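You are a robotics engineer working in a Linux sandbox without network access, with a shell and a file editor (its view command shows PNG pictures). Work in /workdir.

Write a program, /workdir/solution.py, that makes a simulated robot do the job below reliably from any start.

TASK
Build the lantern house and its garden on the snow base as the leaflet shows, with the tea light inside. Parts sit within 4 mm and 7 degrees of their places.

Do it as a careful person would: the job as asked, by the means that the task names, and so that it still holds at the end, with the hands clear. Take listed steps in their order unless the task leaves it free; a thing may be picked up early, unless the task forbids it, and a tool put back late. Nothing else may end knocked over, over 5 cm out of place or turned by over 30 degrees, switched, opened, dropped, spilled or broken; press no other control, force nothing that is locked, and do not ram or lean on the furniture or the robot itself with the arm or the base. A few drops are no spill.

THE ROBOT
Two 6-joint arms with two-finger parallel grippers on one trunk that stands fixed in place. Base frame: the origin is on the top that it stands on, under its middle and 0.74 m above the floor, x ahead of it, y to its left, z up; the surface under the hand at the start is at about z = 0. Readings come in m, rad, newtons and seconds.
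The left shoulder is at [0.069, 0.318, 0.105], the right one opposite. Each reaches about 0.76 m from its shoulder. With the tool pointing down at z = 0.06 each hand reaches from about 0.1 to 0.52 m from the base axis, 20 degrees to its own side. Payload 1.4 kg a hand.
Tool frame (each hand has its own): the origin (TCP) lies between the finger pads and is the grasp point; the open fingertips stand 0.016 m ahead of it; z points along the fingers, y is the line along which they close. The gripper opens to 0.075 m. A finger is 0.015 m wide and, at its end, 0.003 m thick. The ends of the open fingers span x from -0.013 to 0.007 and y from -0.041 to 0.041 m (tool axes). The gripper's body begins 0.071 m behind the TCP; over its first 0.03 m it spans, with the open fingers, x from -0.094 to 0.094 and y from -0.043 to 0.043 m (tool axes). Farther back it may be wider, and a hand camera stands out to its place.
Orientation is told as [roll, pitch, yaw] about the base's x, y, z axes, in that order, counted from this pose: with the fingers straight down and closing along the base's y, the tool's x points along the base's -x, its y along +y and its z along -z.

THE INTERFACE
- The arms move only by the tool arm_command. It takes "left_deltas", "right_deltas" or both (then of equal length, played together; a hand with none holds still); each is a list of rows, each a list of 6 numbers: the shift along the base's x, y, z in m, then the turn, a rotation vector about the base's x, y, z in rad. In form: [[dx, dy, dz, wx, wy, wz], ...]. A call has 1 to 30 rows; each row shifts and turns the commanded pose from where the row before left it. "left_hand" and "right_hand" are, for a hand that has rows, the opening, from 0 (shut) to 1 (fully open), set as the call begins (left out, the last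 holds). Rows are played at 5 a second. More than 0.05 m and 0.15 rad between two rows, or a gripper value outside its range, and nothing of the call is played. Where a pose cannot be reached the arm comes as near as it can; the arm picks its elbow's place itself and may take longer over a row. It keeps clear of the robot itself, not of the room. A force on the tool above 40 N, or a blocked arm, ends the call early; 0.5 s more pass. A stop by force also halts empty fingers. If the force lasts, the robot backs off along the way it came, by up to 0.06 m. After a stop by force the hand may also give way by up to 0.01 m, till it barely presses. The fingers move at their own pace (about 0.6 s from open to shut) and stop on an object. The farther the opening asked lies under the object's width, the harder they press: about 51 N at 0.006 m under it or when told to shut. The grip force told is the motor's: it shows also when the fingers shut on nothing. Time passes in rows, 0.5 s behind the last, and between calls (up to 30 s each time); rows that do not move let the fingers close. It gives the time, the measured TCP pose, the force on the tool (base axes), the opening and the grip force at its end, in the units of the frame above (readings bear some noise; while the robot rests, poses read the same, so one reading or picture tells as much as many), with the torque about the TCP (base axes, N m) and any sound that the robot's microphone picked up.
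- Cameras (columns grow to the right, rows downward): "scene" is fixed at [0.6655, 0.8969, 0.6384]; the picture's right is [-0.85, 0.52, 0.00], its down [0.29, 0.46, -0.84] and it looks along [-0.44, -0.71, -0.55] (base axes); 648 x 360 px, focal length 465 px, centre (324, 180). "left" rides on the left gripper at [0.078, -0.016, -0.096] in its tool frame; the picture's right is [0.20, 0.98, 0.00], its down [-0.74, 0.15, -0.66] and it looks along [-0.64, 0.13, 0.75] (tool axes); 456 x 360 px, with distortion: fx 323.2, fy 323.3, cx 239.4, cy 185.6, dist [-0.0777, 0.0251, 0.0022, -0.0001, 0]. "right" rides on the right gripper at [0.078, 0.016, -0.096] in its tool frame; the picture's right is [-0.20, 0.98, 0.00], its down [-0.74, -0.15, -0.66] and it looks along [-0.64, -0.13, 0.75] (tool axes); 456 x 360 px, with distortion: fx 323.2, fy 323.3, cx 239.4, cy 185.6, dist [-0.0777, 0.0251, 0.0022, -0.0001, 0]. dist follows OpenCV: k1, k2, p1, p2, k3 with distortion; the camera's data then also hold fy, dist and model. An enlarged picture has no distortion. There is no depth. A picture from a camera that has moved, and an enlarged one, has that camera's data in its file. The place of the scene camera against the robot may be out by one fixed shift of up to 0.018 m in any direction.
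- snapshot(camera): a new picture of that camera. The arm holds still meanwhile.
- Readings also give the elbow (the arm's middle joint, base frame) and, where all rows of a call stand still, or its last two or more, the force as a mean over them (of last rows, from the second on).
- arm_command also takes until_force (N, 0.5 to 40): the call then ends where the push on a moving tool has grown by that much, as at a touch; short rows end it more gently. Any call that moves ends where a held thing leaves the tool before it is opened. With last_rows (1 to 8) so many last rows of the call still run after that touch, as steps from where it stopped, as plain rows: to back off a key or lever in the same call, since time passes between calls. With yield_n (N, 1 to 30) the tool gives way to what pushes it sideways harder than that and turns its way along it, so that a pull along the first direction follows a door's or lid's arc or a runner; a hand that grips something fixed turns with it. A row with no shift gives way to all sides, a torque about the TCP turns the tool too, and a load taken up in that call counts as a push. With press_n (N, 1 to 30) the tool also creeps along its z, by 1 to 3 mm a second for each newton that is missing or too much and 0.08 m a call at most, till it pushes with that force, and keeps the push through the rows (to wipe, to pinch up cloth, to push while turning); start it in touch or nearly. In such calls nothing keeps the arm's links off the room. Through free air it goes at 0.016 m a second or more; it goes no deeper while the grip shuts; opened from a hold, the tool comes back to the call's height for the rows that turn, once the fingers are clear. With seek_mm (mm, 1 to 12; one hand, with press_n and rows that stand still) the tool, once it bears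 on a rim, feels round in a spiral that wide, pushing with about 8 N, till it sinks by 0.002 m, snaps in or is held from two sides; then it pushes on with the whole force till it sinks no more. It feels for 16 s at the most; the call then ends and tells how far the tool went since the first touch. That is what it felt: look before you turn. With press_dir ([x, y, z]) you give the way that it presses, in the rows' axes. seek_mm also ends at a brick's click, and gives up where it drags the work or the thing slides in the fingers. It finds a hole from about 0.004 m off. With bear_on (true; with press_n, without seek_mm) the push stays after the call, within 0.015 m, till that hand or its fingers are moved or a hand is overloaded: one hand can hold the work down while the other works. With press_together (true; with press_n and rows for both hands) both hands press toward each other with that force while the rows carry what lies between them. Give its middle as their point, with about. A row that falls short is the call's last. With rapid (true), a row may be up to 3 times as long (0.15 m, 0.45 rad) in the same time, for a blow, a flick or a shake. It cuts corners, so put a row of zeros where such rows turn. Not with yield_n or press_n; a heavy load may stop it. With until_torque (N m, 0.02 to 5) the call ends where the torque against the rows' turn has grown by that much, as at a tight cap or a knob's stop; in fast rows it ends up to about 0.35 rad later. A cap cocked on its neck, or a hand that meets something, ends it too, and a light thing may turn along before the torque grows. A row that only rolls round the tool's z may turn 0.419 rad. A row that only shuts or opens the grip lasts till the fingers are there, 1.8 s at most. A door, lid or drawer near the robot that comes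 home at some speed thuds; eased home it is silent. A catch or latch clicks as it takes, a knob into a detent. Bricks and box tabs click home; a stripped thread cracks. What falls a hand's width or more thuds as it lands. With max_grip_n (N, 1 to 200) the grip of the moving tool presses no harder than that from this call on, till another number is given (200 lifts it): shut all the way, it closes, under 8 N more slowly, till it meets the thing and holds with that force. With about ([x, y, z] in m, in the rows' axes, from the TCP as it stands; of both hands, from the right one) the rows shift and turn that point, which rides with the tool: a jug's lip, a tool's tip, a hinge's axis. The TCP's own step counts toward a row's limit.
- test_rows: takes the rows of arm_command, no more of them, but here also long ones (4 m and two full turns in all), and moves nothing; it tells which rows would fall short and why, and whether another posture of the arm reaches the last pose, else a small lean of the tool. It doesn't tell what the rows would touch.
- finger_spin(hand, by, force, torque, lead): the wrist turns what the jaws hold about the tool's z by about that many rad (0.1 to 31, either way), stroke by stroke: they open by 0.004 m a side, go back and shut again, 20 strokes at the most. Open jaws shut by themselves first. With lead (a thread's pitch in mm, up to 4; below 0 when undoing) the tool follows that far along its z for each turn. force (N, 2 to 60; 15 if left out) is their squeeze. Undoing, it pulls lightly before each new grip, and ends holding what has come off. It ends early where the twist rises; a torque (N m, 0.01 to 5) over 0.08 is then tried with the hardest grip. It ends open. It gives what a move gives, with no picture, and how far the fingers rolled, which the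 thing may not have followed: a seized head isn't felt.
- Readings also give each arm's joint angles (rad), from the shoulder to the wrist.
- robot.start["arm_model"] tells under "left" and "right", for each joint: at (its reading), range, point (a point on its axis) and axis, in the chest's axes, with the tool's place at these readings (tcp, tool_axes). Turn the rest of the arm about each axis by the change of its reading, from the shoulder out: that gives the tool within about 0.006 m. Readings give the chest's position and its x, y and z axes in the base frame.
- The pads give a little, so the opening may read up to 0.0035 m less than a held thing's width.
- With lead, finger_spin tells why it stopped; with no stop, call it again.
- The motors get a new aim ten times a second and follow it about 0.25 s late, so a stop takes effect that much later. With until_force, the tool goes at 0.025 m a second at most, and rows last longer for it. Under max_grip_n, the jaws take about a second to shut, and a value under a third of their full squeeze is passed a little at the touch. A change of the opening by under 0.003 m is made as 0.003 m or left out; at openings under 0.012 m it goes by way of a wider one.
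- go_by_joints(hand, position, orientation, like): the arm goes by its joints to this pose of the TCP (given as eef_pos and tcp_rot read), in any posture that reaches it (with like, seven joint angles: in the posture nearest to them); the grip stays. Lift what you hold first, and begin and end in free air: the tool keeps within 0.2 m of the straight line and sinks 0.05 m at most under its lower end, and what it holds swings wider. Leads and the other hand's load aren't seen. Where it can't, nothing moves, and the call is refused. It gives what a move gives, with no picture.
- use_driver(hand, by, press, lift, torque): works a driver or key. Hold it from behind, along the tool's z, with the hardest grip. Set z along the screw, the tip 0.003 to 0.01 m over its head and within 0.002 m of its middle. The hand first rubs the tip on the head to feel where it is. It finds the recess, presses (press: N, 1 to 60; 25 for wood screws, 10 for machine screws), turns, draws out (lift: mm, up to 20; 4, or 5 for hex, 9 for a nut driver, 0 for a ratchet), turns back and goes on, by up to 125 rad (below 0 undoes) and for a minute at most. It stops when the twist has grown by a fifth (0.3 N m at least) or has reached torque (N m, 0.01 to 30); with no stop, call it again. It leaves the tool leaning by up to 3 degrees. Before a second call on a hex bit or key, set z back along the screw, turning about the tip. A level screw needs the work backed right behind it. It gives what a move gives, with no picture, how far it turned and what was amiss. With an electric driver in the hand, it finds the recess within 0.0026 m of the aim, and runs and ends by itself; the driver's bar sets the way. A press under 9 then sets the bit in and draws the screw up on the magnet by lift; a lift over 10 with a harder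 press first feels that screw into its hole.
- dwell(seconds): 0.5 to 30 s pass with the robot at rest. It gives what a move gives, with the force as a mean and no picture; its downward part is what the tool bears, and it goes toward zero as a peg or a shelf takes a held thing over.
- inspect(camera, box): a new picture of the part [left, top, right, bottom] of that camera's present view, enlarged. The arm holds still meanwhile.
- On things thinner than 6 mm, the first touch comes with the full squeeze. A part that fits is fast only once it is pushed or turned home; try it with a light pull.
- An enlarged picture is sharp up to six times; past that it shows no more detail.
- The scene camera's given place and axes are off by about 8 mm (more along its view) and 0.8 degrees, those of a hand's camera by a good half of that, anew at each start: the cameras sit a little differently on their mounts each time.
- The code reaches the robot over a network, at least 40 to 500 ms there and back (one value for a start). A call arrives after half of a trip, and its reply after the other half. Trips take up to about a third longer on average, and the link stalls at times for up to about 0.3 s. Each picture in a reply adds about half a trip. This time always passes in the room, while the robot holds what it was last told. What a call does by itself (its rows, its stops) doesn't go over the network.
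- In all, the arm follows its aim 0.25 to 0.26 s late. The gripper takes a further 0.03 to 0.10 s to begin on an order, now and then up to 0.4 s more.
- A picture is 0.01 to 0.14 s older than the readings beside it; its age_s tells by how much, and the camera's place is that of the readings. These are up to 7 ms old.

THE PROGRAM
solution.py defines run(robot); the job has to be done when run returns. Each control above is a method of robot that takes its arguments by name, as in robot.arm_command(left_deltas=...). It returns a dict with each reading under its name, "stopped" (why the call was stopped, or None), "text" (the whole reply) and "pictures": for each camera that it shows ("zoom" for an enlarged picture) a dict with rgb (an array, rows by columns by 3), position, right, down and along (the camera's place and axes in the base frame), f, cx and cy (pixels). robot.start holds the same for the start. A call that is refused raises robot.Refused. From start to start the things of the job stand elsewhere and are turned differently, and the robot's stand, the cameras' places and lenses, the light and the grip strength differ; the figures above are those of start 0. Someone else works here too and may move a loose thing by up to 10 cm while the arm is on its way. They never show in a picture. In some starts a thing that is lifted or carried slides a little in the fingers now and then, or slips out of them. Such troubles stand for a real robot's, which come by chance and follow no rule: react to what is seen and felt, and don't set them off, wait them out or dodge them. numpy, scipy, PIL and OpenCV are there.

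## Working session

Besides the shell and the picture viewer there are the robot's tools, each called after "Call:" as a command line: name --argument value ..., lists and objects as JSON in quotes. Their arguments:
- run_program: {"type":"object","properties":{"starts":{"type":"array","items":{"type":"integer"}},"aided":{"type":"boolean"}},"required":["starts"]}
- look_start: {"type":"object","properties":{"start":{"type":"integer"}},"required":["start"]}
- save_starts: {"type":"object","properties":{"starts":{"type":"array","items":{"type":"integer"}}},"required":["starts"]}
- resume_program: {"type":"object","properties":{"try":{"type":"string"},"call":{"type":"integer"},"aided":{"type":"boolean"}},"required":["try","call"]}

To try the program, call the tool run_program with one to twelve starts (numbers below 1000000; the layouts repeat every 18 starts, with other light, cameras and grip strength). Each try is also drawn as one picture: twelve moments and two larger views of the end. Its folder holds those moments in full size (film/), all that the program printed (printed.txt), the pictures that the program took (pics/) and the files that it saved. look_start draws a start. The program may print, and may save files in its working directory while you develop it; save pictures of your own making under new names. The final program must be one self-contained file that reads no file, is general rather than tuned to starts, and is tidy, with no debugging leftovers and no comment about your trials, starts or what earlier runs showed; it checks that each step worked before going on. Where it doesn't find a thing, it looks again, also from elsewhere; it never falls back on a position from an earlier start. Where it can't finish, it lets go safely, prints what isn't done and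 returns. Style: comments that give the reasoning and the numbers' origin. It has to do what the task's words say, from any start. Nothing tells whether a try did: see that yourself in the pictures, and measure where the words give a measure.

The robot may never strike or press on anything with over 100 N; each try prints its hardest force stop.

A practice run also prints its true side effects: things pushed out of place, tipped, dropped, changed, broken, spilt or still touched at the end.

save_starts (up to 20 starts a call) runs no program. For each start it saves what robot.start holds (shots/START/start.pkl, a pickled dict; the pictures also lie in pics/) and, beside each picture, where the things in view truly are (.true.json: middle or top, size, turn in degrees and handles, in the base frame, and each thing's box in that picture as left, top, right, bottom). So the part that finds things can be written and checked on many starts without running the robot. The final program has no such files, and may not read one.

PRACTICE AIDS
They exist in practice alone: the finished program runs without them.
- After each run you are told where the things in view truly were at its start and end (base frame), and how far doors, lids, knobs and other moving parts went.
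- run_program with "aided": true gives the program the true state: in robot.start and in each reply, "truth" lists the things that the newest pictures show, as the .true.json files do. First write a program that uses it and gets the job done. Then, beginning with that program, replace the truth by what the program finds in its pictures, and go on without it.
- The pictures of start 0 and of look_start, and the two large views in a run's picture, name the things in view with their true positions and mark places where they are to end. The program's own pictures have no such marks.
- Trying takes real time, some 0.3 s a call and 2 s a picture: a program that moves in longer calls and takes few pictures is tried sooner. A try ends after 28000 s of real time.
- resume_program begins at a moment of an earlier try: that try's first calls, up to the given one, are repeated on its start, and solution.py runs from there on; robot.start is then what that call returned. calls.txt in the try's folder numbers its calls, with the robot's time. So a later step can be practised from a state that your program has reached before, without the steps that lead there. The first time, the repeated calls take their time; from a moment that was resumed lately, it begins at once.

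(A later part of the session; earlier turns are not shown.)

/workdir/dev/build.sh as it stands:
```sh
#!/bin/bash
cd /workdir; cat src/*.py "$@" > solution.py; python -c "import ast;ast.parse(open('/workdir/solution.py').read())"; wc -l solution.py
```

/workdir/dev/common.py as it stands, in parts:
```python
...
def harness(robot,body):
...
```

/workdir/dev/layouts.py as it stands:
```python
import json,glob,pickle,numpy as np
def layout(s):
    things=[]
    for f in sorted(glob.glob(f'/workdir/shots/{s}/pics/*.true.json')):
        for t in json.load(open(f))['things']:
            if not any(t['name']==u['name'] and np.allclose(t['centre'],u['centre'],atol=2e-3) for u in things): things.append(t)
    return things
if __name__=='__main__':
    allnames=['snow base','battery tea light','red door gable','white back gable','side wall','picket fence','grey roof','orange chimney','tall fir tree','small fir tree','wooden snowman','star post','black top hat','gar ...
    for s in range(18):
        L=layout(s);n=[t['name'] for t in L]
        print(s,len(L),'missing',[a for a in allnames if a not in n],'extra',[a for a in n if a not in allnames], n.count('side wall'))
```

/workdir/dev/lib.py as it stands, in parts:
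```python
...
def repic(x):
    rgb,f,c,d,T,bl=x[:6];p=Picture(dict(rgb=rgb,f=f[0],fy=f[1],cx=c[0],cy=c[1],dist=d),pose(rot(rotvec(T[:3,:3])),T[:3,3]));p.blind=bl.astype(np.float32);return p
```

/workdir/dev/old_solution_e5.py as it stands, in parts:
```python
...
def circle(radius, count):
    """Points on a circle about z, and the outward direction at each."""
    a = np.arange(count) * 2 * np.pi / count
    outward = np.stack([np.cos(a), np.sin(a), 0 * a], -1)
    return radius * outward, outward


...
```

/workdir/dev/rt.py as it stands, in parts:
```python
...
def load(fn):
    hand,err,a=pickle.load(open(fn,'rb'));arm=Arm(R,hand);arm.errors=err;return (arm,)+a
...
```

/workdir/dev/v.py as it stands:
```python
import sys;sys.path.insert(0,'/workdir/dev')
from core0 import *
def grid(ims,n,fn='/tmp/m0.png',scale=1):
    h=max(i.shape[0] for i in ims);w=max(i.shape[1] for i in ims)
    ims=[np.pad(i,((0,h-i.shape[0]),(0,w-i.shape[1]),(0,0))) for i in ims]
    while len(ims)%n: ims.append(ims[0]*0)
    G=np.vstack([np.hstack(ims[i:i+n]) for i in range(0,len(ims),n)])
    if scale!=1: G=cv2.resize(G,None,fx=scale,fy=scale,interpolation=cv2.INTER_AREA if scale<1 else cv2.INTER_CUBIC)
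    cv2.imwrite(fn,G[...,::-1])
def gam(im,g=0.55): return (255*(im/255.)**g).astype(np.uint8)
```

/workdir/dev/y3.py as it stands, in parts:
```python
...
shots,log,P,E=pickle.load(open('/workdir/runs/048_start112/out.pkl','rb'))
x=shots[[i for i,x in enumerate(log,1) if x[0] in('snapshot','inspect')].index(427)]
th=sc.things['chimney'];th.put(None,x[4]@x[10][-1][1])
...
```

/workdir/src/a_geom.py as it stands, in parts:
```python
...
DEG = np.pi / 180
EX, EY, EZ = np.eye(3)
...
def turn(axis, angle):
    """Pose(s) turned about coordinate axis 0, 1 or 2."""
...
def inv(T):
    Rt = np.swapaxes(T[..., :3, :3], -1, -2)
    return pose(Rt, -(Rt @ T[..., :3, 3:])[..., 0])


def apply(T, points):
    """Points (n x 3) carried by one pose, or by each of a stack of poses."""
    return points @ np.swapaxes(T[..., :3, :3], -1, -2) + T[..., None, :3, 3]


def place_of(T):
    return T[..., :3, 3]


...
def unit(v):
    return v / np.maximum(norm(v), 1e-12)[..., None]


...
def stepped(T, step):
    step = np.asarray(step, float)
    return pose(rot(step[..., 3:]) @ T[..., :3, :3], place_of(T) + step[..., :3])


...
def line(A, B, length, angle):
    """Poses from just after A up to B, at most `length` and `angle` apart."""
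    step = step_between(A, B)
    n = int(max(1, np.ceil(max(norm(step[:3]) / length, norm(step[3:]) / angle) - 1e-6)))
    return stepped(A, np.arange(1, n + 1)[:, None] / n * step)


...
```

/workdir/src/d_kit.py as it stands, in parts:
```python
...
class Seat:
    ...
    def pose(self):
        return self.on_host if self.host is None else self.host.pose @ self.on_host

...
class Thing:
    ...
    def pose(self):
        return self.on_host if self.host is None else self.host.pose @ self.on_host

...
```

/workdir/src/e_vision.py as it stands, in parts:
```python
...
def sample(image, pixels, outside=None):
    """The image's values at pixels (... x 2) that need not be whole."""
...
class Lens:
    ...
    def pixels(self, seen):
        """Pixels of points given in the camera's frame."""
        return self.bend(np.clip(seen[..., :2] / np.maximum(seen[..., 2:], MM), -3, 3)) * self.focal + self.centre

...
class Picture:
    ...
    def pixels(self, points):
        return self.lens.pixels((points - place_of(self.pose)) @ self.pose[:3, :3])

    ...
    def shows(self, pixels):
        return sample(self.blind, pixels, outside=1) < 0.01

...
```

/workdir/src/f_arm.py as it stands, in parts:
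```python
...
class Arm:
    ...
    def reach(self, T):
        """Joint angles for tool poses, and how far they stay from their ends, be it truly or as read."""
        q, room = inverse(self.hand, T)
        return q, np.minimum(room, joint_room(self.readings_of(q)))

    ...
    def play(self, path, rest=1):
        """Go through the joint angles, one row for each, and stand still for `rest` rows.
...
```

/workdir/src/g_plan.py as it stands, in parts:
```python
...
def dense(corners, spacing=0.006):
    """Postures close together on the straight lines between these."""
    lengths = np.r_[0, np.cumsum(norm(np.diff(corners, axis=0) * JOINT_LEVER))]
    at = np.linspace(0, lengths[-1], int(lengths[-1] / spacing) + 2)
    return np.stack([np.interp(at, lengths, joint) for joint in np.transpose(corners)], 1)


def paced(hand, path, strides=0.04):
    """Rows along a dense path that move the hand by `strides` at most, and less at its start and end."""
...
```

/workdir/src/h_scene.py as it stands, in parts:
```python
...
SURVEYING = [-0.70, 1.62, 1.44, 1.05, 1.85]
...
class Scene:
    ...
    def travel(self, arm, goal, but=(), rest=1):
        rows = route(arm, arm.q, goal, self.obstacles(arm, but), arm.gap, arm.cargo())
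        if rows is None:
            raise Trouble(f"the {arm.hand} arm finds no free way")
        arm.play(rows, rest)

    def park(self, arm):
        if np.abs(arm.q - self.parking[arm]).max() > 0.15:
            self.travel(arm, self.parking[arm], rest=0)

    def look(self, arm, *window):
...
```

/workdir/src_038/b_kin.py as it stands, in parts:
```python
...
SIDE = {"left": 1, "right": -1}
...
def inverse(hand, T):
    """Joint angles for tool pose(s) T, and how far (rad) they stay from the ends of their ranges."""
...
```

View /workdir/runs/048_start114/film.png

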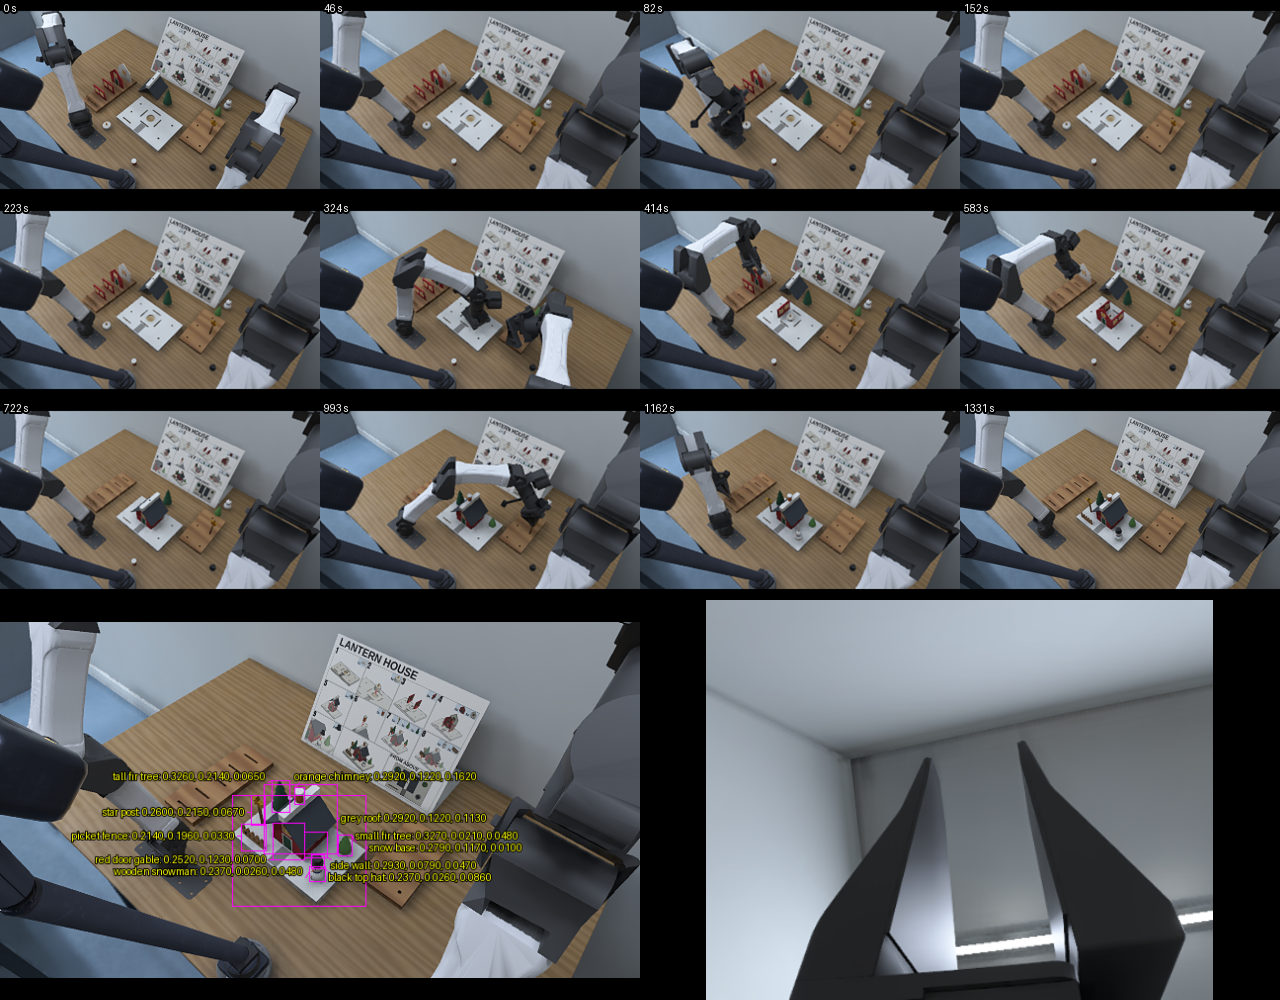

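```bash
cd /workdir/dev; OMP_NUM_THREADS=1 python - <<'E'
from lib import *
shots,log,P,E=pickle.load(open('/workdir/runs/048_start114/out.pkl','rb'))
for i in (164,165,166,167):
    k,kw,r=log[i];print(i+1,k,{a:(len(b) if isinstance(b,list) else b) for a,b in kw.items()});print(r['text'][:900] if i in(166,167) else '')
calls=[i for i,x in enumerate(log,1) if x[0] in('snapshot','inspect')]
pt=np.array([[0.0,-0.5,0.25],[0.0,-0.5,0.05]]);ims=[]
for c,x in zip(calls,shots):
    p=repic(x);px=p.pixels(pt);seen=apply(inv(p.pose),pt)
    if (seen[:,2]>0.05).all() and p.shows(px).any():
        print(c,x[6],px.round(),seen[:,2]);im=gam(p.rgb,0.75).copy()
        for q in px: cv2.circle(im,tuple(q.astype(int)),5,(255,0,255),1)
        cv2.putText(im,str(c),(4,16),0,0.5,(255,255,0),1);ims.append(im)
grid(ims[:9],3)
E
cat ../runs/048_start114/pics/000_scene.json | head -30
```

```text
165 arm_command {'left_deltas': 15}

166 snapshot {'camera': 'left'}

167 arm_command {'right_deltas': 30}
time: 518.5
left_eef_pos: [0.2431, 0.1254, 0.143]
left_tcp_rot: [-0.007, 0.637, 1.527]
left_wrist_force: [0.7, 0.5, 0.5]
left_moment: [-0.02, 0.01, 0.01]
left_finger_gap: 0.0041
left_finger_force: 50.9
left_joint angles: [0.211, -0.34, 0.0, 2.271, 1.08, 0.946, 1.784]
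left_elbow: [-0.0071, 0.3139, 0.3541]
right_eef_pos: [0.0759, -0.0451, 0.1943]
right_tcp_rot: [0.838, -0.288, 0.066]
right_wrist_force: [-0.7, -1.1, -0.5]
right_moment: [0.01, 0.03, 0.02]
right_finger_gap: 0.075
right_finger_force: 0.1
right_joint angles: [1.316, -0.768, 0.0, 2.314, 0.723, 1.515, 1.145]
right_elbow: [0.0191, -0.4582, 0.2949]
right joints allow a turn about the tool's z of: [0.873, -3.491]
the right upper arm leant on something, up to 26 N
chest position: [-0.0001, -0.0001, 0.1052]
chest axes: [[1.0, 0.0, 0.0], [0.0, 1.0, 0.0], [0.0, 0.0, 1.0]]
stops so far: 1
stopped in row 28 (right hand): the arm was block
168 arm_command {'right_deltas': 27}
time: 524.9
left_eef_pos: [0.243, 0.1254, 0.1429]
left_tcp_rot: [-0.007, 0.637, 1.527]
left_wrist_force: [0.7, -0.8, 0.3]
left_moment: [-0.01, -0.02, 0.0]
left_finger_gap: 0.0041
left_finger_force: 50.6
left_joint angles: [0.211, -0.34, 0.0, 2.271, 1.08, 0.946, 1.784]
left_elbow: [-0.0071, 0.3139, 0.3541]
right_eef_pos: [0.2912, -0.292, 0.7282]
right_tcp_rot: [-3.121, -0.854, -3.108]
right_wrist_force: [0.0, -1.5, 2.1]
right_moment: [-0.01, 0.06, 0.07]
right_finger_gap: 0.075
right_finger_force: 0.0
right_joint angles: [-0.009, -0.253, 0.0, 0.764, 0.342, 1.517, 0.028]
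right_elbow: [0.0139, -0.3001, 0.3609]
right joints allow a turn about the tool's z of: [1.745, -1.745]
chest position: [-0.0001, -0.0001, 0.1052]
chest axes: [[1.0, 0.0, 0.0], [0.0, 1.0, 0.0], [0.0, 0.0, 1.0]]
stops so far: 1
263 left [[387. 380.]
 [383. 262.]] [0.5301 0.5966]
376 left [[ 84. 254.]
 [100. 175.]] [0.7832 0.816 ]
378 left [[ 84. 254.]
 [100. 175.]] [0.7833 0.8162]
382 left [[ 85. 259.]
 [100. 180.]] [0.785  0.8174]
387 left [[ 82. 260.]
 [ 98. 180.]] [0.7825 0.8152]
392 left [[ 84. 259.]
 [ 99. 180.]] [0.7844 0.816 ]
397 left [[ 84. 266.]
 [ 97. 186.]] [0.7819 0.8126]
402 left [[102. 258.]
 [ 94. 183.]] [0.8293 0.8424]
{"position": [-0.1356, -0.2849, 0.8559], "right": [0.6478, -0.7618, 0.0], "down": [-0.5814, -0.4945, -0.6461], "along": [0.4922, 0.4186, -0.7633], "f": 449.0, "cx": 324.0, "cy": 180.0, "age_s": 0.035}
```

View /tmp/m0.png

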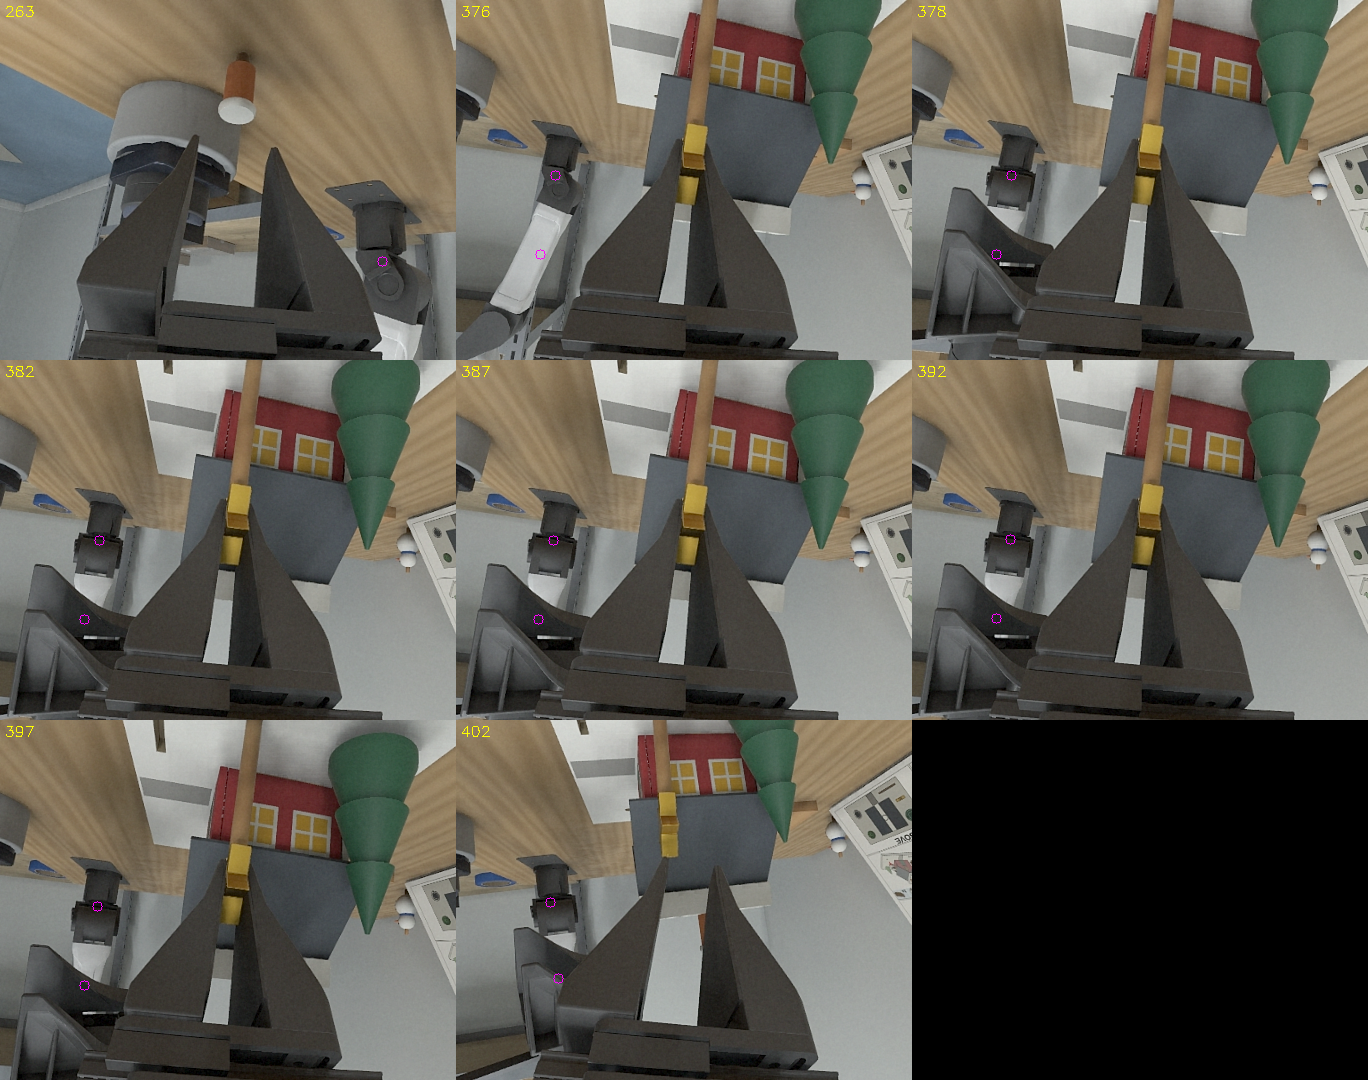

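```bash
cd /workdir; cat > dev/e12.py <<'E'
def body(sc):
    for arm in sc.arms:
        q = arm.q
        rise = inverse(arm.hand, stepped(arm.pose, np.r_[0.03 * EZ, turn(2, -SIDE[arm.hand] * q[0])[:3, :3] @ EY * -0.12]))[0]
        arm.play(paced(arm.hand, dense([q, rise, [q[0], -0.5, 1.6, 1.3, *q[4:]], [q[0], *SURVEYING],[sc.parking[arm][0], *SURVEYING],sc.parking[arm]])))
    for arm in sc.arms:
        s=SIDE[arm.hand]
        for eye in ([0.33,0.0*s,0.42],[0.2,0.12*s,0.5]):
            eye=np.array(eye);z=unit(np.array([0.0,-0.55*s,0.2])-eye);x=unit(np.cross(z,EZ));C=pose(np.stack([x,np.cross(z,x),z],1),eye)
            Cs=C@turn(2,np.linspace(-np.pi,np.pi,72))@turn(0,-0.2);q,room=arm.reach(Cs@inv(arm.mount));k=room.argmax();print(room[k],q[k])
            if room[k]>0.03:
                try: sc.travel(arm,q[k],rest=2);sc.look(arm)
                except Trouble as e: print(e)
        sc.park(arm)
def run(robot): harness(robot,body)
E
dev/build.sh dev/common.py dev/e12.py
```

```text
2616 solution.py
```

Call:
run_program --starts '[114,17,112,0,1,2,3,5,7]' --aided true

```text
start 114: the program ran to its end; ended at 55 s after 15 calls; force stops 0; side effects: none; picture: runs/049_start114/film.png
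truly, at the start (base frame, m): snow base middle [0.279, 0.117, 0.01], turned -91.0 degrees; battery tea light middle [0.138, 0.247, 0.019], turned -178.0 degrees; red door gable middle [0.342, 0.396, 0.066], turned -91.0 degrees; white back gable middle [0.397, 0.394, 0.066], turned -91.0 degrees; side wall middle [0.233, 0.398, 0.043], turned -91.0 degrees; side wall middle [0.288, 0.397, 0.043], turned -91.0 degrees; picket fence middle [0.178, 0.399, 0.029], turned -91.0 degrees; grey roof middle [0.451, 0.242, 0.04], turned -81.0 degrees; orange chimney middle [0.089, 0.026, 0.021], turned 20.0 degrees; tall fir tree middle [0.42, 0.123, 0.055], turned -143.0 degrees; small fir tree middle [0.52, -0.101, 0.038], turned 85.0 degrees; wooden snowman middle [0.587, -0.114, 0.038], turned -43.0 degrees; star post middle [0.405, -0.13, 0.063], turned -90.0 degrees; black top hat middle [0.284, -0.221, 0.009], turned -53.0 degrees; garden block middle [0.405, -0.095, 0.008], turned -90.0 degrees; wall block middle [0.293, 0.397, 0.008], turned -91.0 degrees
truly, at the end (base frame, m): snow base middle [0.279, 0.117, 0.01], turned -91.0 degrees; battery tea light middle [0.138, 0.247, 0.019], turned -178.0 degrees; red door gable middle [0.342, 0.396, 0.066], turned -91.0 degrees; white back gable middle [0.397, 0.394, 0.066], turned -91.0 degrees; side wall middle [0.233, 0.398, 0.043], turned -91.0 degrees; side wall middle [0.288, 0.397, 0.043], turned -91.0 degrees; picket fence middle [0.178, 0.399, 0.029], turned -91.0 degrees; grey roof middle [0.451, 0.242, 0.04], turned -81.0 degrees; orange chimney middle [0.089, 0.026, 0.021], turned 20.0 degrees; tall fir tree middle [0.42, 0.123, 0.055], turned -143.0 degrees; small fir tree middle [0.52, -0.101, 0.038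], turned 85.0 degrees; wooden snowman middle [0.587, -0.114, 0.038], turned -43.0 degrees; star post middle [0.405, -0.13, 0.063], turned -90.0 degrees; black top hat middle [0.284, -0.221, 0.009], turned -53.0 degrees
0.35854792120392576 [ 1.5498 -0.3286  1.2047  1.1775  1.8004 -1.6597]
cpu 1 calls 15 pics 4 MB 150

start 17: the program ran to its end; ended at 53 s after 14 calls; force stops 0; side effects: none; picture: runs/049_start17/film.png
truly, at the start (base frame, m): snow base middle [0.267, 0.064, 0.01], turned -83.0 degrees; battery tea light middle [0.097, -0.179, 0.019], turned 75.0 degrees; red door gable middle [0.424, 0.308, 0.066], turned -95.0 degrees; white back gable middle [0.479, 0.303, 0.066], turned -95.0 degrees; side wall middle [0.315, 0.317, 0.043], turned -95.0 degrees; side wall middle [0.37, 0.312, 0.043], turned -95.0 degrees; picket fence middle [0.26, 0.321, 0.029], turned -95.0 degrees; grey roof middle [0.448, 0.054, 0.04], turned -80.0 degrees; orange chimney middle [0.08, -0.112, 0.021], turned -98.0 degrees; tall fir tree middle [0.262, -0.325, 0.055], turned -40.0 degrees; small fir tree middle [0.43, -0.129, 0.038], turned -154.0 degrees; wooden snowman middle [0.541, -0.319, 0.038], turned -167.0 degrees; star post middle [0.355, -0.234, 0.063], turned -90.0 degrees; black top hat middle [0.41, -0.324, 0.009], turned 158.0 degrees; wall block middle [0.374, 0.312, 0.008], turned -95.0 degrees; garden block middle [0.355, -0.199, 0.008], turned -90.0 degrees
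truly, at the end (base frame, m): snow base middle [0.267, 0.064, 0.01], turned -83.0 degrees; battery tea light middle [0.097, -0.179, 0.019], turned 75.0 degrees; red door gable middle [0.424, 0.308, 0.066], turned -95.0 degrees; white back gable middle [0.479, 0.303, 0.066], turned -95.0 degrees; side wall middle [0.315, 0.317, 0.043], turned -95.0 degrees; side wall middle [0.37, 0.312, 0.043], turned -95.0 degrees; picket fence middle [0.26, 0.321, 0.029], turned -95.0 degrees; grey roof middle [0.448, 0.054, 0.04], turned -80.0 degrees; orange chimney middle [0.08, -0.112, 0.021], turned -98.0 degrees; tall fir tree middle [0.262, -0.325, 0.055], turned -40.0 degrees; small fir tree middle [0.43, -0.129, 0.038], turned -154.0 degrees; wooden snowman middle [0.541, -0.319, 0.038], turned -167.0 degrees; star post middle [0.355, -0.234, 0.063], turned -90.0 degrees; black top hat middle [0.41, -0.324, 0.009], turned 158.0 degrees
0.3557467992398178 [ 1.5466 -0.3295  1.2046  1.1803  1.7944 -1.6587]
cpu 1 calls 14 pics 4 MB 150

start 112: the program ran to its end; ended at 51 s after 14 calls; force stops 0; side effects: none; picture: runs/049_start112/film.png
truly, at the start (base frame, m): snow base middle [0.305, -0.064, 0.01], turned -88.0 degrees; battery tea light middle [0.478, 0.017, 0.019], turned -135.0 degrees; red door gable middle [0.335, 0.221, 0.066], turned -64.0 degrees; white back gable middle [0.384, 0.245, 0.066], turned -64.0 degrees; side wall middle [0.237, 0.172, 0.043], turned -64.0 degrees; side wall middle [0.286, 0.196, 0.043], turned -64.0 degrees; picket fence middle [0.187, 0.147, 0.029], turned -64.0 degrees; grey roof middle [0.475, -0.115, 0.04], turned 95.0 degrees; orange chimney middle [0.371, -0.433, 0.021], turned 167.0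 degrees; tall fir tree middle [0.443, -0.446, 0.055], turned -104.0 degrees; small fir tree middle [0.157, -0.072, 0.038], turned -39.0 degrees; wooden snowman middle [0.563, -0.322, 0.038], turned 106.0 degrees; star post middle [0.39, -0.31, 0.063], turned -90.0 degrees; black top hat middle [0.154, -0.4, 0.009], turned 152.0 degrees; wall block middle [0.29, 0.198, 0.008], turned -64.0 degrees; garden block middle [0.39, -0.275, 0.008], turned -90.0 degrees
truly, at the end (base frame, m): snow base middle [0.305, -0.064, 0.01], turned -88.0 degrees; battery tea light middle [0.478, 0.017, 0.019], turned -135.0 degrees; red door gable middle [0.335, 0.221, 0.066], turned -64.0 degrees; white back gable middle [0.384, 0.245, 0.066], turned -64.0 degrees; side wall middle [0.237, 0.172, 0.043], turned -64.0 degrees; side wall middle [0.286, 0.196, 0.043], turned -64.0 degrees; picket fence middle [0.187, 0.147, 0.029], turned -64.0 degrees; grey roof middle [0.475, -0.115, 0.04], turned 95.0 degrees; orange chimney middle [0.371, -0.433, 0.021], turned 167.0 degrees; tall fir tree middle [0.443, -0.446, 0.055], turned -104.0 degrees; small fir tree middle [0.157, -0.072, 0.038], turned -39.0 degrees; wooden snowman middle [0.563, -0.322, 0.038], turned 106.0 degrees; star post middle [0.39, -0.31, 0.063], turned -90.0 degrees; black top hat middle [0.154, -0.4, 0.009], turned 152.0 degrees
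0.3611617325657597 [ 1.5456 -0.3314  1.2086  1.1748  1.7935 -1.6623]
cpu 1 calls 14 pics 4 MB 150

start 0: the program ran to its end; ended at 53 s after 15 calls; force stops 0; side effects: none; picture: runs/049_start0/film.png
truly, at the start (base frame, m): snow base middle [0.28, 0.32, 0.01], turned 131.0 degrees; battery tea light middle [0.142, 0.146, 0.019], turned 175.0 degrees; red door gable middle [0.491, 0.376, 0.066], turned -129.0 degrees; white back gable middle [0.533, 0.341, 0.066], turned -129.0 degrees; side wall middle [0.406, 0.445, 0.043], turned -129.0 degrees; side wall middle [0.448, 0.411, 0.043], turned -129.0 degrees; picket fence middle [0.363, 0.48, 0.029], turned -129.0 degrees; grey roof middle [0.467, 0.18, 0.04], turned -132.0 degrees; orange chimney middle [0.033, 0.16, 0.021], turned -120.0 degrees; tall fir tree middle [0.245, -0.149, 0.055], turned 54.0 degrees; small fir tree middle [0.059, 0.104, 0.038], turned 54.0 degrees; wooden snowman middle [0.299, 0.042, 0.038], turned 123.0 degrees; star post middle [0.196, -0.056, 0.063], turned -133.0 degrees; black top hat middle [0.259, 0.14, 0.009], turned -68.0 degrees; garden block middle [0.22, -0.03, 0.008], turned -133.0 degrees; lantern house leaflet middle [0.556, -0.004, 0.133], turned -135.0 degrees
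truly, at the end (base frame, m): snow base middle [0.28, 0.32, 0.01], turned 131.0 degrees; battery tea light middle [0.142, 0.146, 0.019], turned 175.0 degrees; red door gable middle [0.491, 0.376, 0.066], turned -129.0 degrees; white back gable middle [0.533, 0.341, 0.066], turned -129.0 degrees; side wall middle [0.406, 0.445, 0.043], turned -129.0 degrees; side wall middle [0.448, 0.411, 0.043], turned -129.0 degrees; picket fence middle [0.363, 0.48, 0.029], turned -129.0 degrees; grey roof middle [0.467, 0.18, 0.04], turned -132.0 degrees; orange chimney middle [0.033, 0.16, 0.021], turned -120.0 degrees; tall fir tree middle [0.245, -0.149, 0.055], turned 54.0 degrees; small fir tree middle [0.059, 0.104, 0.038], turned 54.0 degrees; wooden snowman middle [0.299, 0.042, 0.038], turned 123.0 degrees; star post middle [0.196, -0.056, 0.063], turned -133.0 degrees; black top hat middle [0.259, 0.14, 0.009], turned -68.0 degrees
0.3581960414374312 [ 1.5473 -0.328   1.2026  1.1778  1.7962 -1.6589]
cpu 1 calls 15 pics 4 MB 149

start 1: the program ran to its end; ended at 60 s after 15 calls; force stops 0; side effects: none; picture: runs/049_start1/film.png
truly, at the start (base frame, m): snow base middle [0.281, -0.147, 0.01], turned -85.0 degrees; battery tea light middle [0.246, -0.409, 0.019], turned 32.0 degrees; red door gable middle [0.338, 0.096, 0.066], turned -90.0 degrees; white back gable middle [0.393, 0.097, 0.066], turned -90.0 degrees; side wall middle [0.228, 0.096, 0.043], turned -90.0 degrees; side wall middle [0.283, 0.096, 0.043], turned -90.0 degrees; picket fence middle [0.173, 0.095, 0.029], turned -90.0 degrees; grey roof middle [0.455, -0.2, 0.04], turned 87.0 degrees; orange chimney middle [0.102, -0.104, 0.021], turned -180.0 degrees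; tall fir tree middle [0.471, -0.489, 0.055], turned -111.0 degrees; small fir tree middle [0.2, -0.343, 0.038], turned 96.0 degrees; wooden snowman middle [0.292, -0.555, 0.038], turned -66.0 degrees; star post middle [0.422, -0.41, 0.063], turned -84.0 degrees; black top hat middle [0.188, -0.495, 0.009], turned 141.0 degrees; wall block middle [0.288, 0.096, 0.008], turned -90.0 degrees; garden block middle [0.419, -0.376, 0.008], turned -84.0 degrees
truly, at the end (base frame, m): snow base middle [0.281, -0.147, 0.01], turned -85.0 degrees; battery tea light middle [0.246, -0.409, 0.019], turned 32.0 degrees; red door gable middle [0.338, 0.096, 0.066], turned -90.0 degrees; white back gable middle [0.393, 0.097, 0.066], turned -90.0 degrees; side wall middle [0.228, 0.096, 0.043], turned -90.0 degrees; side wall middle [0.283, 0.096, 0.043], turned -90.0 degrees; picket fence middle [0.173, 0.095, 0.029], turned -90.0 degrees; grey roof middle [0.455, -0.2, 0.04], turned 87.0 degrees; orange chimney middle [0.102, -0.104, 0.021], turned -180.0 degrees; tall fir tree middle [0.471, -0.489, 0.055], turned -111.0 degrees; small fir tree middle [0.2, -0.343, 0.038], turned 96.0 degrees; wooden snowman middle [0.292, -0.555, 0.038], turned -66.0 degrees; star post middle [0.422, -0.41, 0.063], turned -84.0 degrees; black top hat middle [0.188, -0.495, 0.009], turned 141.0 degrees
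0.3464754708986644 [ 1.5316 -0.3341  1.1973  1.1895  1.7821 -1.668 ]
cpu 1 calls 15 pics 4 MB 150

start 2: the program ran to its end; ended at 57 s after 15 calls; force stops 0; side effects: none; picture: runs/049_start2/film.png
truly, at the start (base frame, m): snow base middle [0.316, 0.303, 0.01], turned -41.0 degrees; battery tea light middle [0.136, 0.25, 0.019], turned 159.0 degrees; red door gable middle [0.508, 0.407, 0.066], turned -124.0 degrees; white back gable middle [0.553, 0.377, 0.066], turned -124.0 degrees; side wall middle [0.416, 0.469, 0.043], turned -124.0 degrees; side wall middle [0.462, 0.438, 0.043], turned -124.0 degrees; picket fence middle [0.371, 0.499, 0.029], turned -124.0 degrees; grey roof middle [0.431, 0.12, 0.04], turned -135.0 degrees; orange chimney middle [0.174, 0.202, 0.021], turned 3.0 degrees; tall fir tree middle [0.287, 0.078, 0.055], turned -62.0 degrees; small fir tree middle [-0.039, 0.102, 0.038], turned -55.0 degrees; wooden snowman middle [0.22, 0.16, 0.038], turned 156.0 degrees; star post middle [0.198, -0.031, 0.063], turned -134.0 degrees; black top hat middle [0.083, -0.051, 0.009], turned -85.0 degrees; garden block middle [0.223, -0.006, 0.008], turned -134.0 degrees; lantern house leaflet middle [0.55, -0.005, 0.133], turned -136.0 degrees
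truly, at the end (base frame, m): snow base middle [0.316, 0.303, 0.01], turned -41.0 degrees; battery tea light middle [0.136, 0.25, 0.019], turned 159.0 degrees; red door gable middle [0.508, 0.407, 0.066], turned -124.0 degrees; white back gable middle [0.553, 0.377, 0.066], turned -124.0 degrees; side wall middle [0.416, 0.469, 0.043], turned -124.0 degrees; side wall middle [0.462, 0.438, 0.043], turned -124.0 degrees; picket fence middle [0.371, 0.499, 0.029], turned -124.0 degrees; grey roof middle [0.431, 0.12, 0.04], turned -135.0 degrees; orange chimney middle [0.174, 0.202, 0.021], turned 3.0 degrees; tall fir tree middle [0.287, 0.078, 0.055], turned -62.0 degrees; small fir tree middle [-0.039, 0.102, 0.038], turned -55.0 degrees; wooden snowman middle [0.22, 0.16, 0.038], turned 156.0 degrees; star post middle [0.198, -0.031, 0.063], turned -134.0 degrees; black top hat middle [0.083, -0.051, 0.009], turned -85.0 degrees
0.35642050175276596 [ 1.5482 -0.3294  1.204   1.1796  1.7978 -1.6608]
cpu 1 calls 15 pics 4 MB 150

start 3: the program ran to its end; ended at 54 s after 14 calls; force stops 0; side effects: none; picture: runs/049_start3/film.png
truly, at the start (base frame, m): snow base middle [0.3, 0.04, 0.01], turned -90.0 degrees; battery tea light middle [0.181, -0.19, 0.019], turned -163.0 degrees; red door gable middle [0.403, 0.297, 0.066], turned -74.0 degrees; white back gable middle [0.456, 0.312, 0.066], turned -74.0 degrees; side wall middle [0.297, 0.267, 0.043], turned -74.0 degrees; side wall middle [0.35, 0.282, 0.043], turned -74.0 degrees; picket fence middle [0.244, 0.252, 0.029], turned -74.0 degrees; grey roof middle [0.46, 0.059, 0.04], turned -95.0 degrees; orange chimney middle [0.156, -0.06, 0.021], turned -12.0 degrees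; tall fir tree middle [0.387, -0.341, 0.055], turned 118.0 degrees; small fir tree middle [0.126, -0.01, 0.038], turned 64.0 degrees; wooden snowman middle [0.621, -0.156, 0.038], turned 52.0 degrees; star post middle [0.4, -0.201, 0.063], turned -89.0 degrees; black top hat middle [0.419, -0.278, 0.009], turned 1.0 degrees; wall block middle [0.355, 0.284, 0.008], turned -74.0 degrees; garden block middle [0.399, -0.166, 0.008], turned -89.0 degrees
truly, at the end (base frame, m): snow base middle [0.3, 0.04, 0.01], turned -90.0 degrees; battery tea light middle [0.181, -0.19, 0.019], turned -163.0 degrees; red door gable middle [0.403, 0.297, 0.066], turned -74.0 degrees; white back gable middle [0.456, 0.312, 0.066], turned -74.0 degrees; side wall middle [0.297, 0.267, 0.043], turned -74.0 degrees; side wall middle [0.35, 0.282, 0.043], turned -74.0 degrees; picket fence middle [0.244, 0.252, 0.029], turned -74.0 degrees; grey roof middle [0.46, 0.059, 0.04], turned -95.0 degrees; orange chimney middle [0.156, -0.06, 0.021], turned -12.0 degrees; tall fir tree middle [0.387, -0.341, 0.055], turned 118.0 degrees; small fir tree middle [0.126, -0.01, 0.038], turned 64.0 degrees; wooden snowman middle [0.621, -0.156, 0.038], turned 52.0 degrees; star post middle [0.4, -0.201, 0.063], turned -89.0 degrees; black top hat middle [0.419, -0.278, 0.009], turned 1.0 degrees
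0.35872493002578 [ 1.5465 -0.3309  1.2072  1.1773  1.7957 -1.6626]
cpu 1 calls 14 pics 4 MB 150

start 5: the program ran to its end; ended at 55 s after 15 calls; force stops 0; side effects: none; picture: runs/049_start5/film.png
truly, at the start (base frame, m): snow base middle [0.332, 0.175, 0.01], turned -136.0 degrees; battery tea light middle [0.284, 0.317, 0.019], turned -143.0 degrees; red door gable middle [0.489, 0.354, 0.066], turned -155.0 degrees; white back gable middle [0.512, 0.304, 0.066], turned -155.0 degrees; side wall middle [0.442, 0.454, 0.043], turned -155.0 degrees; side wall middle [0.465, 0.404, 0.043], turned -155.0 degrees; picket fence middle [0.419, 0.504, 0.029], turned -155.0 degrees; grey roof middle [0.408, 0.014, 0.04], turned -135.0 degrees; orange chimney middle [0.217, 0.054, 0.021], turned 119.0 degrees; tall fir tree middle [0.26, -0.003, 0.055], turned 46.0 degrees; small fir tree middle [0.035, 0.127, 0.013], turned 173.0 degrees; wooden snowman middle [0.338, -0.199, 0.038], turned 34.0 degrees; star post middle [0.173, -0.108, 0.063], turned -127.0 degrees; black top hat middle [0.195, 0.222, 0.009], turned -151.0 degrees; garden block middle [0.194, -0.08, 0.008], turned -127.0 degrees; lantern house leaflet middle [0.58, -0.053, 0.133], turned -135.0 degrees
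truly, at the end (base frame, m): snow base middle [0.332, 0.175, 0.01], turned -136.0 degrees; battery tea light middle [0.284, 0.317, 0.019], turned -143.0 degrees; red door gable middle [0.489, 0.354, 0.066], turned -155.0 degrees; white back gable middle [0.512, 0.304, 0.066], turned -155.0 degrees; side wall middle [0.442, 0.454, 0.043], turned -155.0 degrees; side wall middle [0.465, 0.404, 0.043], turned -155.0 degrees; picket fence middle [0.419, 0.504, 0.029], turned -155.0 degrees; grey roof middle [0.408, 0.014, 0.04], turned -135.0 degrees; orange chimney middle [0.217, 0.054, 0.021], turned 119.0 degrees; tall fir tree middle [0.26, -0.003, 0.055], turned 46.0 degrees; small fir tree middle [0.035, 0.127, 0.013], turned 173.0 degrees; wooden snowman middle [0.338, -0.199, 0.038], turned 34.0 degrees; star post middle [0.173, -0.108, 0.063], turned -127.0 degrees; black top hat middle [0.195, 0.222, 0.009], turned -151.0 degrees
0.3584988700432885 [ 1.5457 -0.33    1.206   1.1775  1.7951 -1.6616]
cpu 1 calls 15 pics 4 MB 150

start 7: the program ran to its end; ended at 53 s after 14 calls; force stops 0; side effects: none; picture: runs/049_start7/film.png
truly, at the start (base frame, m): snow base middle [0.299, -0.158, 0.01], turned -92.0 degrees; battery tea light middle [0.159, -0.383, 0.019], turned -102.0 degrees; red door gable middle [0.284, 0.118, 0.066], turned -77.0 degrees; white back gable middle [0.338, 0.131, 0.066], turned -77.0 degrees; side wall middle [0.177, 0.093, 0.043], turned -77.0 degrees; side wall middle [0.23, 0.106, 0.043], turned -77.0 degrees; picket fence middle [0.123, 0.08, 0.029], turned -77.0 degrees; grey roof middle [0.471, -0.179, 0.04], turned -95.0 degrees; orange chimney middle [0.132, -0.134, 0.021], turned -136.0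 degrees; tall fir tree middle [0.34, -0.521, 0.055], turned -43.0 degrees; small fir tree middle [0.46, -0.297, 0.038], turned 120.0 degrees; wooden snowman middle [0.15, -0.275, 0.038], turned -144.0 degrees; star post middle [0.405, -0.43, 0.063], turned -90.0 degrees; black top hat middle [0.217, -0.343, 0.009], turned 11.0 degrees; garden block middle [0.405, -0.395, 0.008], turned -90.0 degrees; lantern house leaflet middle [0.645, -0.178, 0.133], turned -90.0 degrees
truly, at the end (base frame, m): snow base middle [0.299, -0.158, 0.01], turned -92.0 degrees; battery tea light middle [0.159, -0.383, 0.019], turned -102.0 degrees; red door gable middle [0.284, 0.118, 0.066], turned -77.0 degrees; white back gable middle [0.338, 0.131, 0.066], turned -77.0 degrees; side wall middle [0.177, 0.093, 0.043], turned -77.0 degrees; side wall middle [0.23, 0.106, 0.043], turned -77.0 degrees; picket fence middle [0.123, 0.08, 0.029], turned -77.0 degrees; grey roof middle [0.471, -0.179, 0.04], turned -95.0 degrees; orange chimney middle [0.132, -0.134, 0.021], turned -136.0 degrees; tall fir tree middle [0.34, -0.521, 0.055], turned -43.0 degrees; small fir tree middle [0.46, -0.297, 0.038], turned 120.0 degrees; wooden snowman middle [0.15, -0.275, 0.038], turned -144.0 degrees; star post middle [0.405, -0.43, 0.063], turned -90.0 degrees; black top hat middle [0.217, -0.343, 0.009], turned 11.0 degrees
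0.3563897141871899 [ 1.5462 -0.328   1.2028  1.1796  1.7959 -1.6615]
cpu 1 calls 14 pics 4 MB 150
```

```bash
cd /workdir/dev; cat > y5.py <<'E'
from lib import *
ims=[]
for s in sys.argv[1:]:
    shots,log,P,E=pickle.load(open(f'/workdir/runs/049_start{s}/out.pkl','rb'))
    for x in (shots[0],shots[2]):
        p=repic(x);im=gam(p.rgb,0.75).copy();sd=-SIDE[x[6]]
        for (px,py),col in (((0.0,0.5),(255,0,255)),((0.1,0.5),(0,255,255)),((-0.1,0.5),(255,255,0))):
            q=p.pixels(np.array([[px,py*sd,z] for z in np.linspace(0,0.4,21)]))
            for a in q: cv2.circle(im,tuple(a.astype(int)),1,col,-1)
        im=np.ascontiguousarray(np.rot90(im,1 if x[6]=='left' else 3))
        cv2.putText(im,s+x[6],(4,16),0,0.5,(255,255,0),1);ims.append(im)
grid(ims,4)
E
OMP_NUM_THREADS=1 python y5.py 114 17 112 0
```

```text
(no output)
```

View /tmp/m0.png

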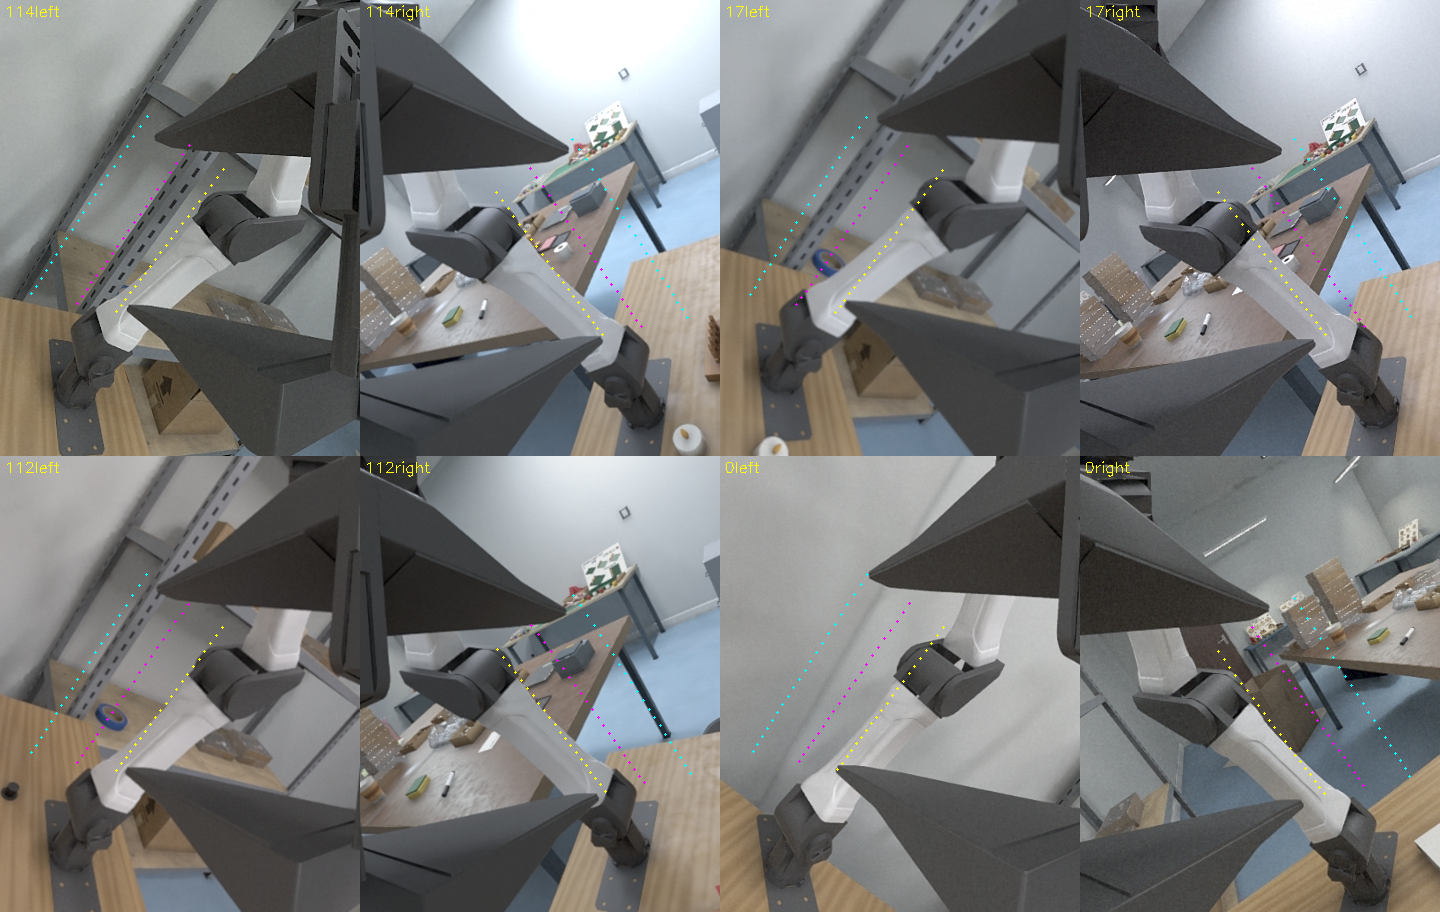

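```bash
cd /workdir/dev; cat > y6.py <<'E'
from lib import *
# rectify the left camera's two views onto the vertical plane y = const
ims=[]
for s in sys.argv[1:]:
    shots,log,P,E=pickle.load(open(f'/workdir/runs/049_start{s}/out.pkl','rb'))
    for x in shots[:2]:
        p=repic(x);eye=place_of(p.pose)
        az=np.linspace(-135,-85,500)[::-1]*DEG;el=np.linspace(15,-45,450)*DEG
        A,L=np.meshgrid(az,el);d=np.stack([np.cos(A),np.sin(A),np.tan(L)],-1)
        im=gam(sample(p.rgb,p.pixels(eye+d),outside=0),0.7).copy()
        for a in range(-130,-85,5):
            u=int((-85-a)*10);cv2.line(im,(u,0),(u,12),(255,255,0),1);cv2.putText(im,str(a),(u-16,24),0,0.35,(255,255,0),1)
        cv2.putText(im,s+str(eye.round(3)),(4,440),0,0.5,(255,255,0),1);ims.append(im)
grid(ims,2)
E
OMP_NUM_THREADS=1 python y6.py 114 17
```

```text
(no output)
```

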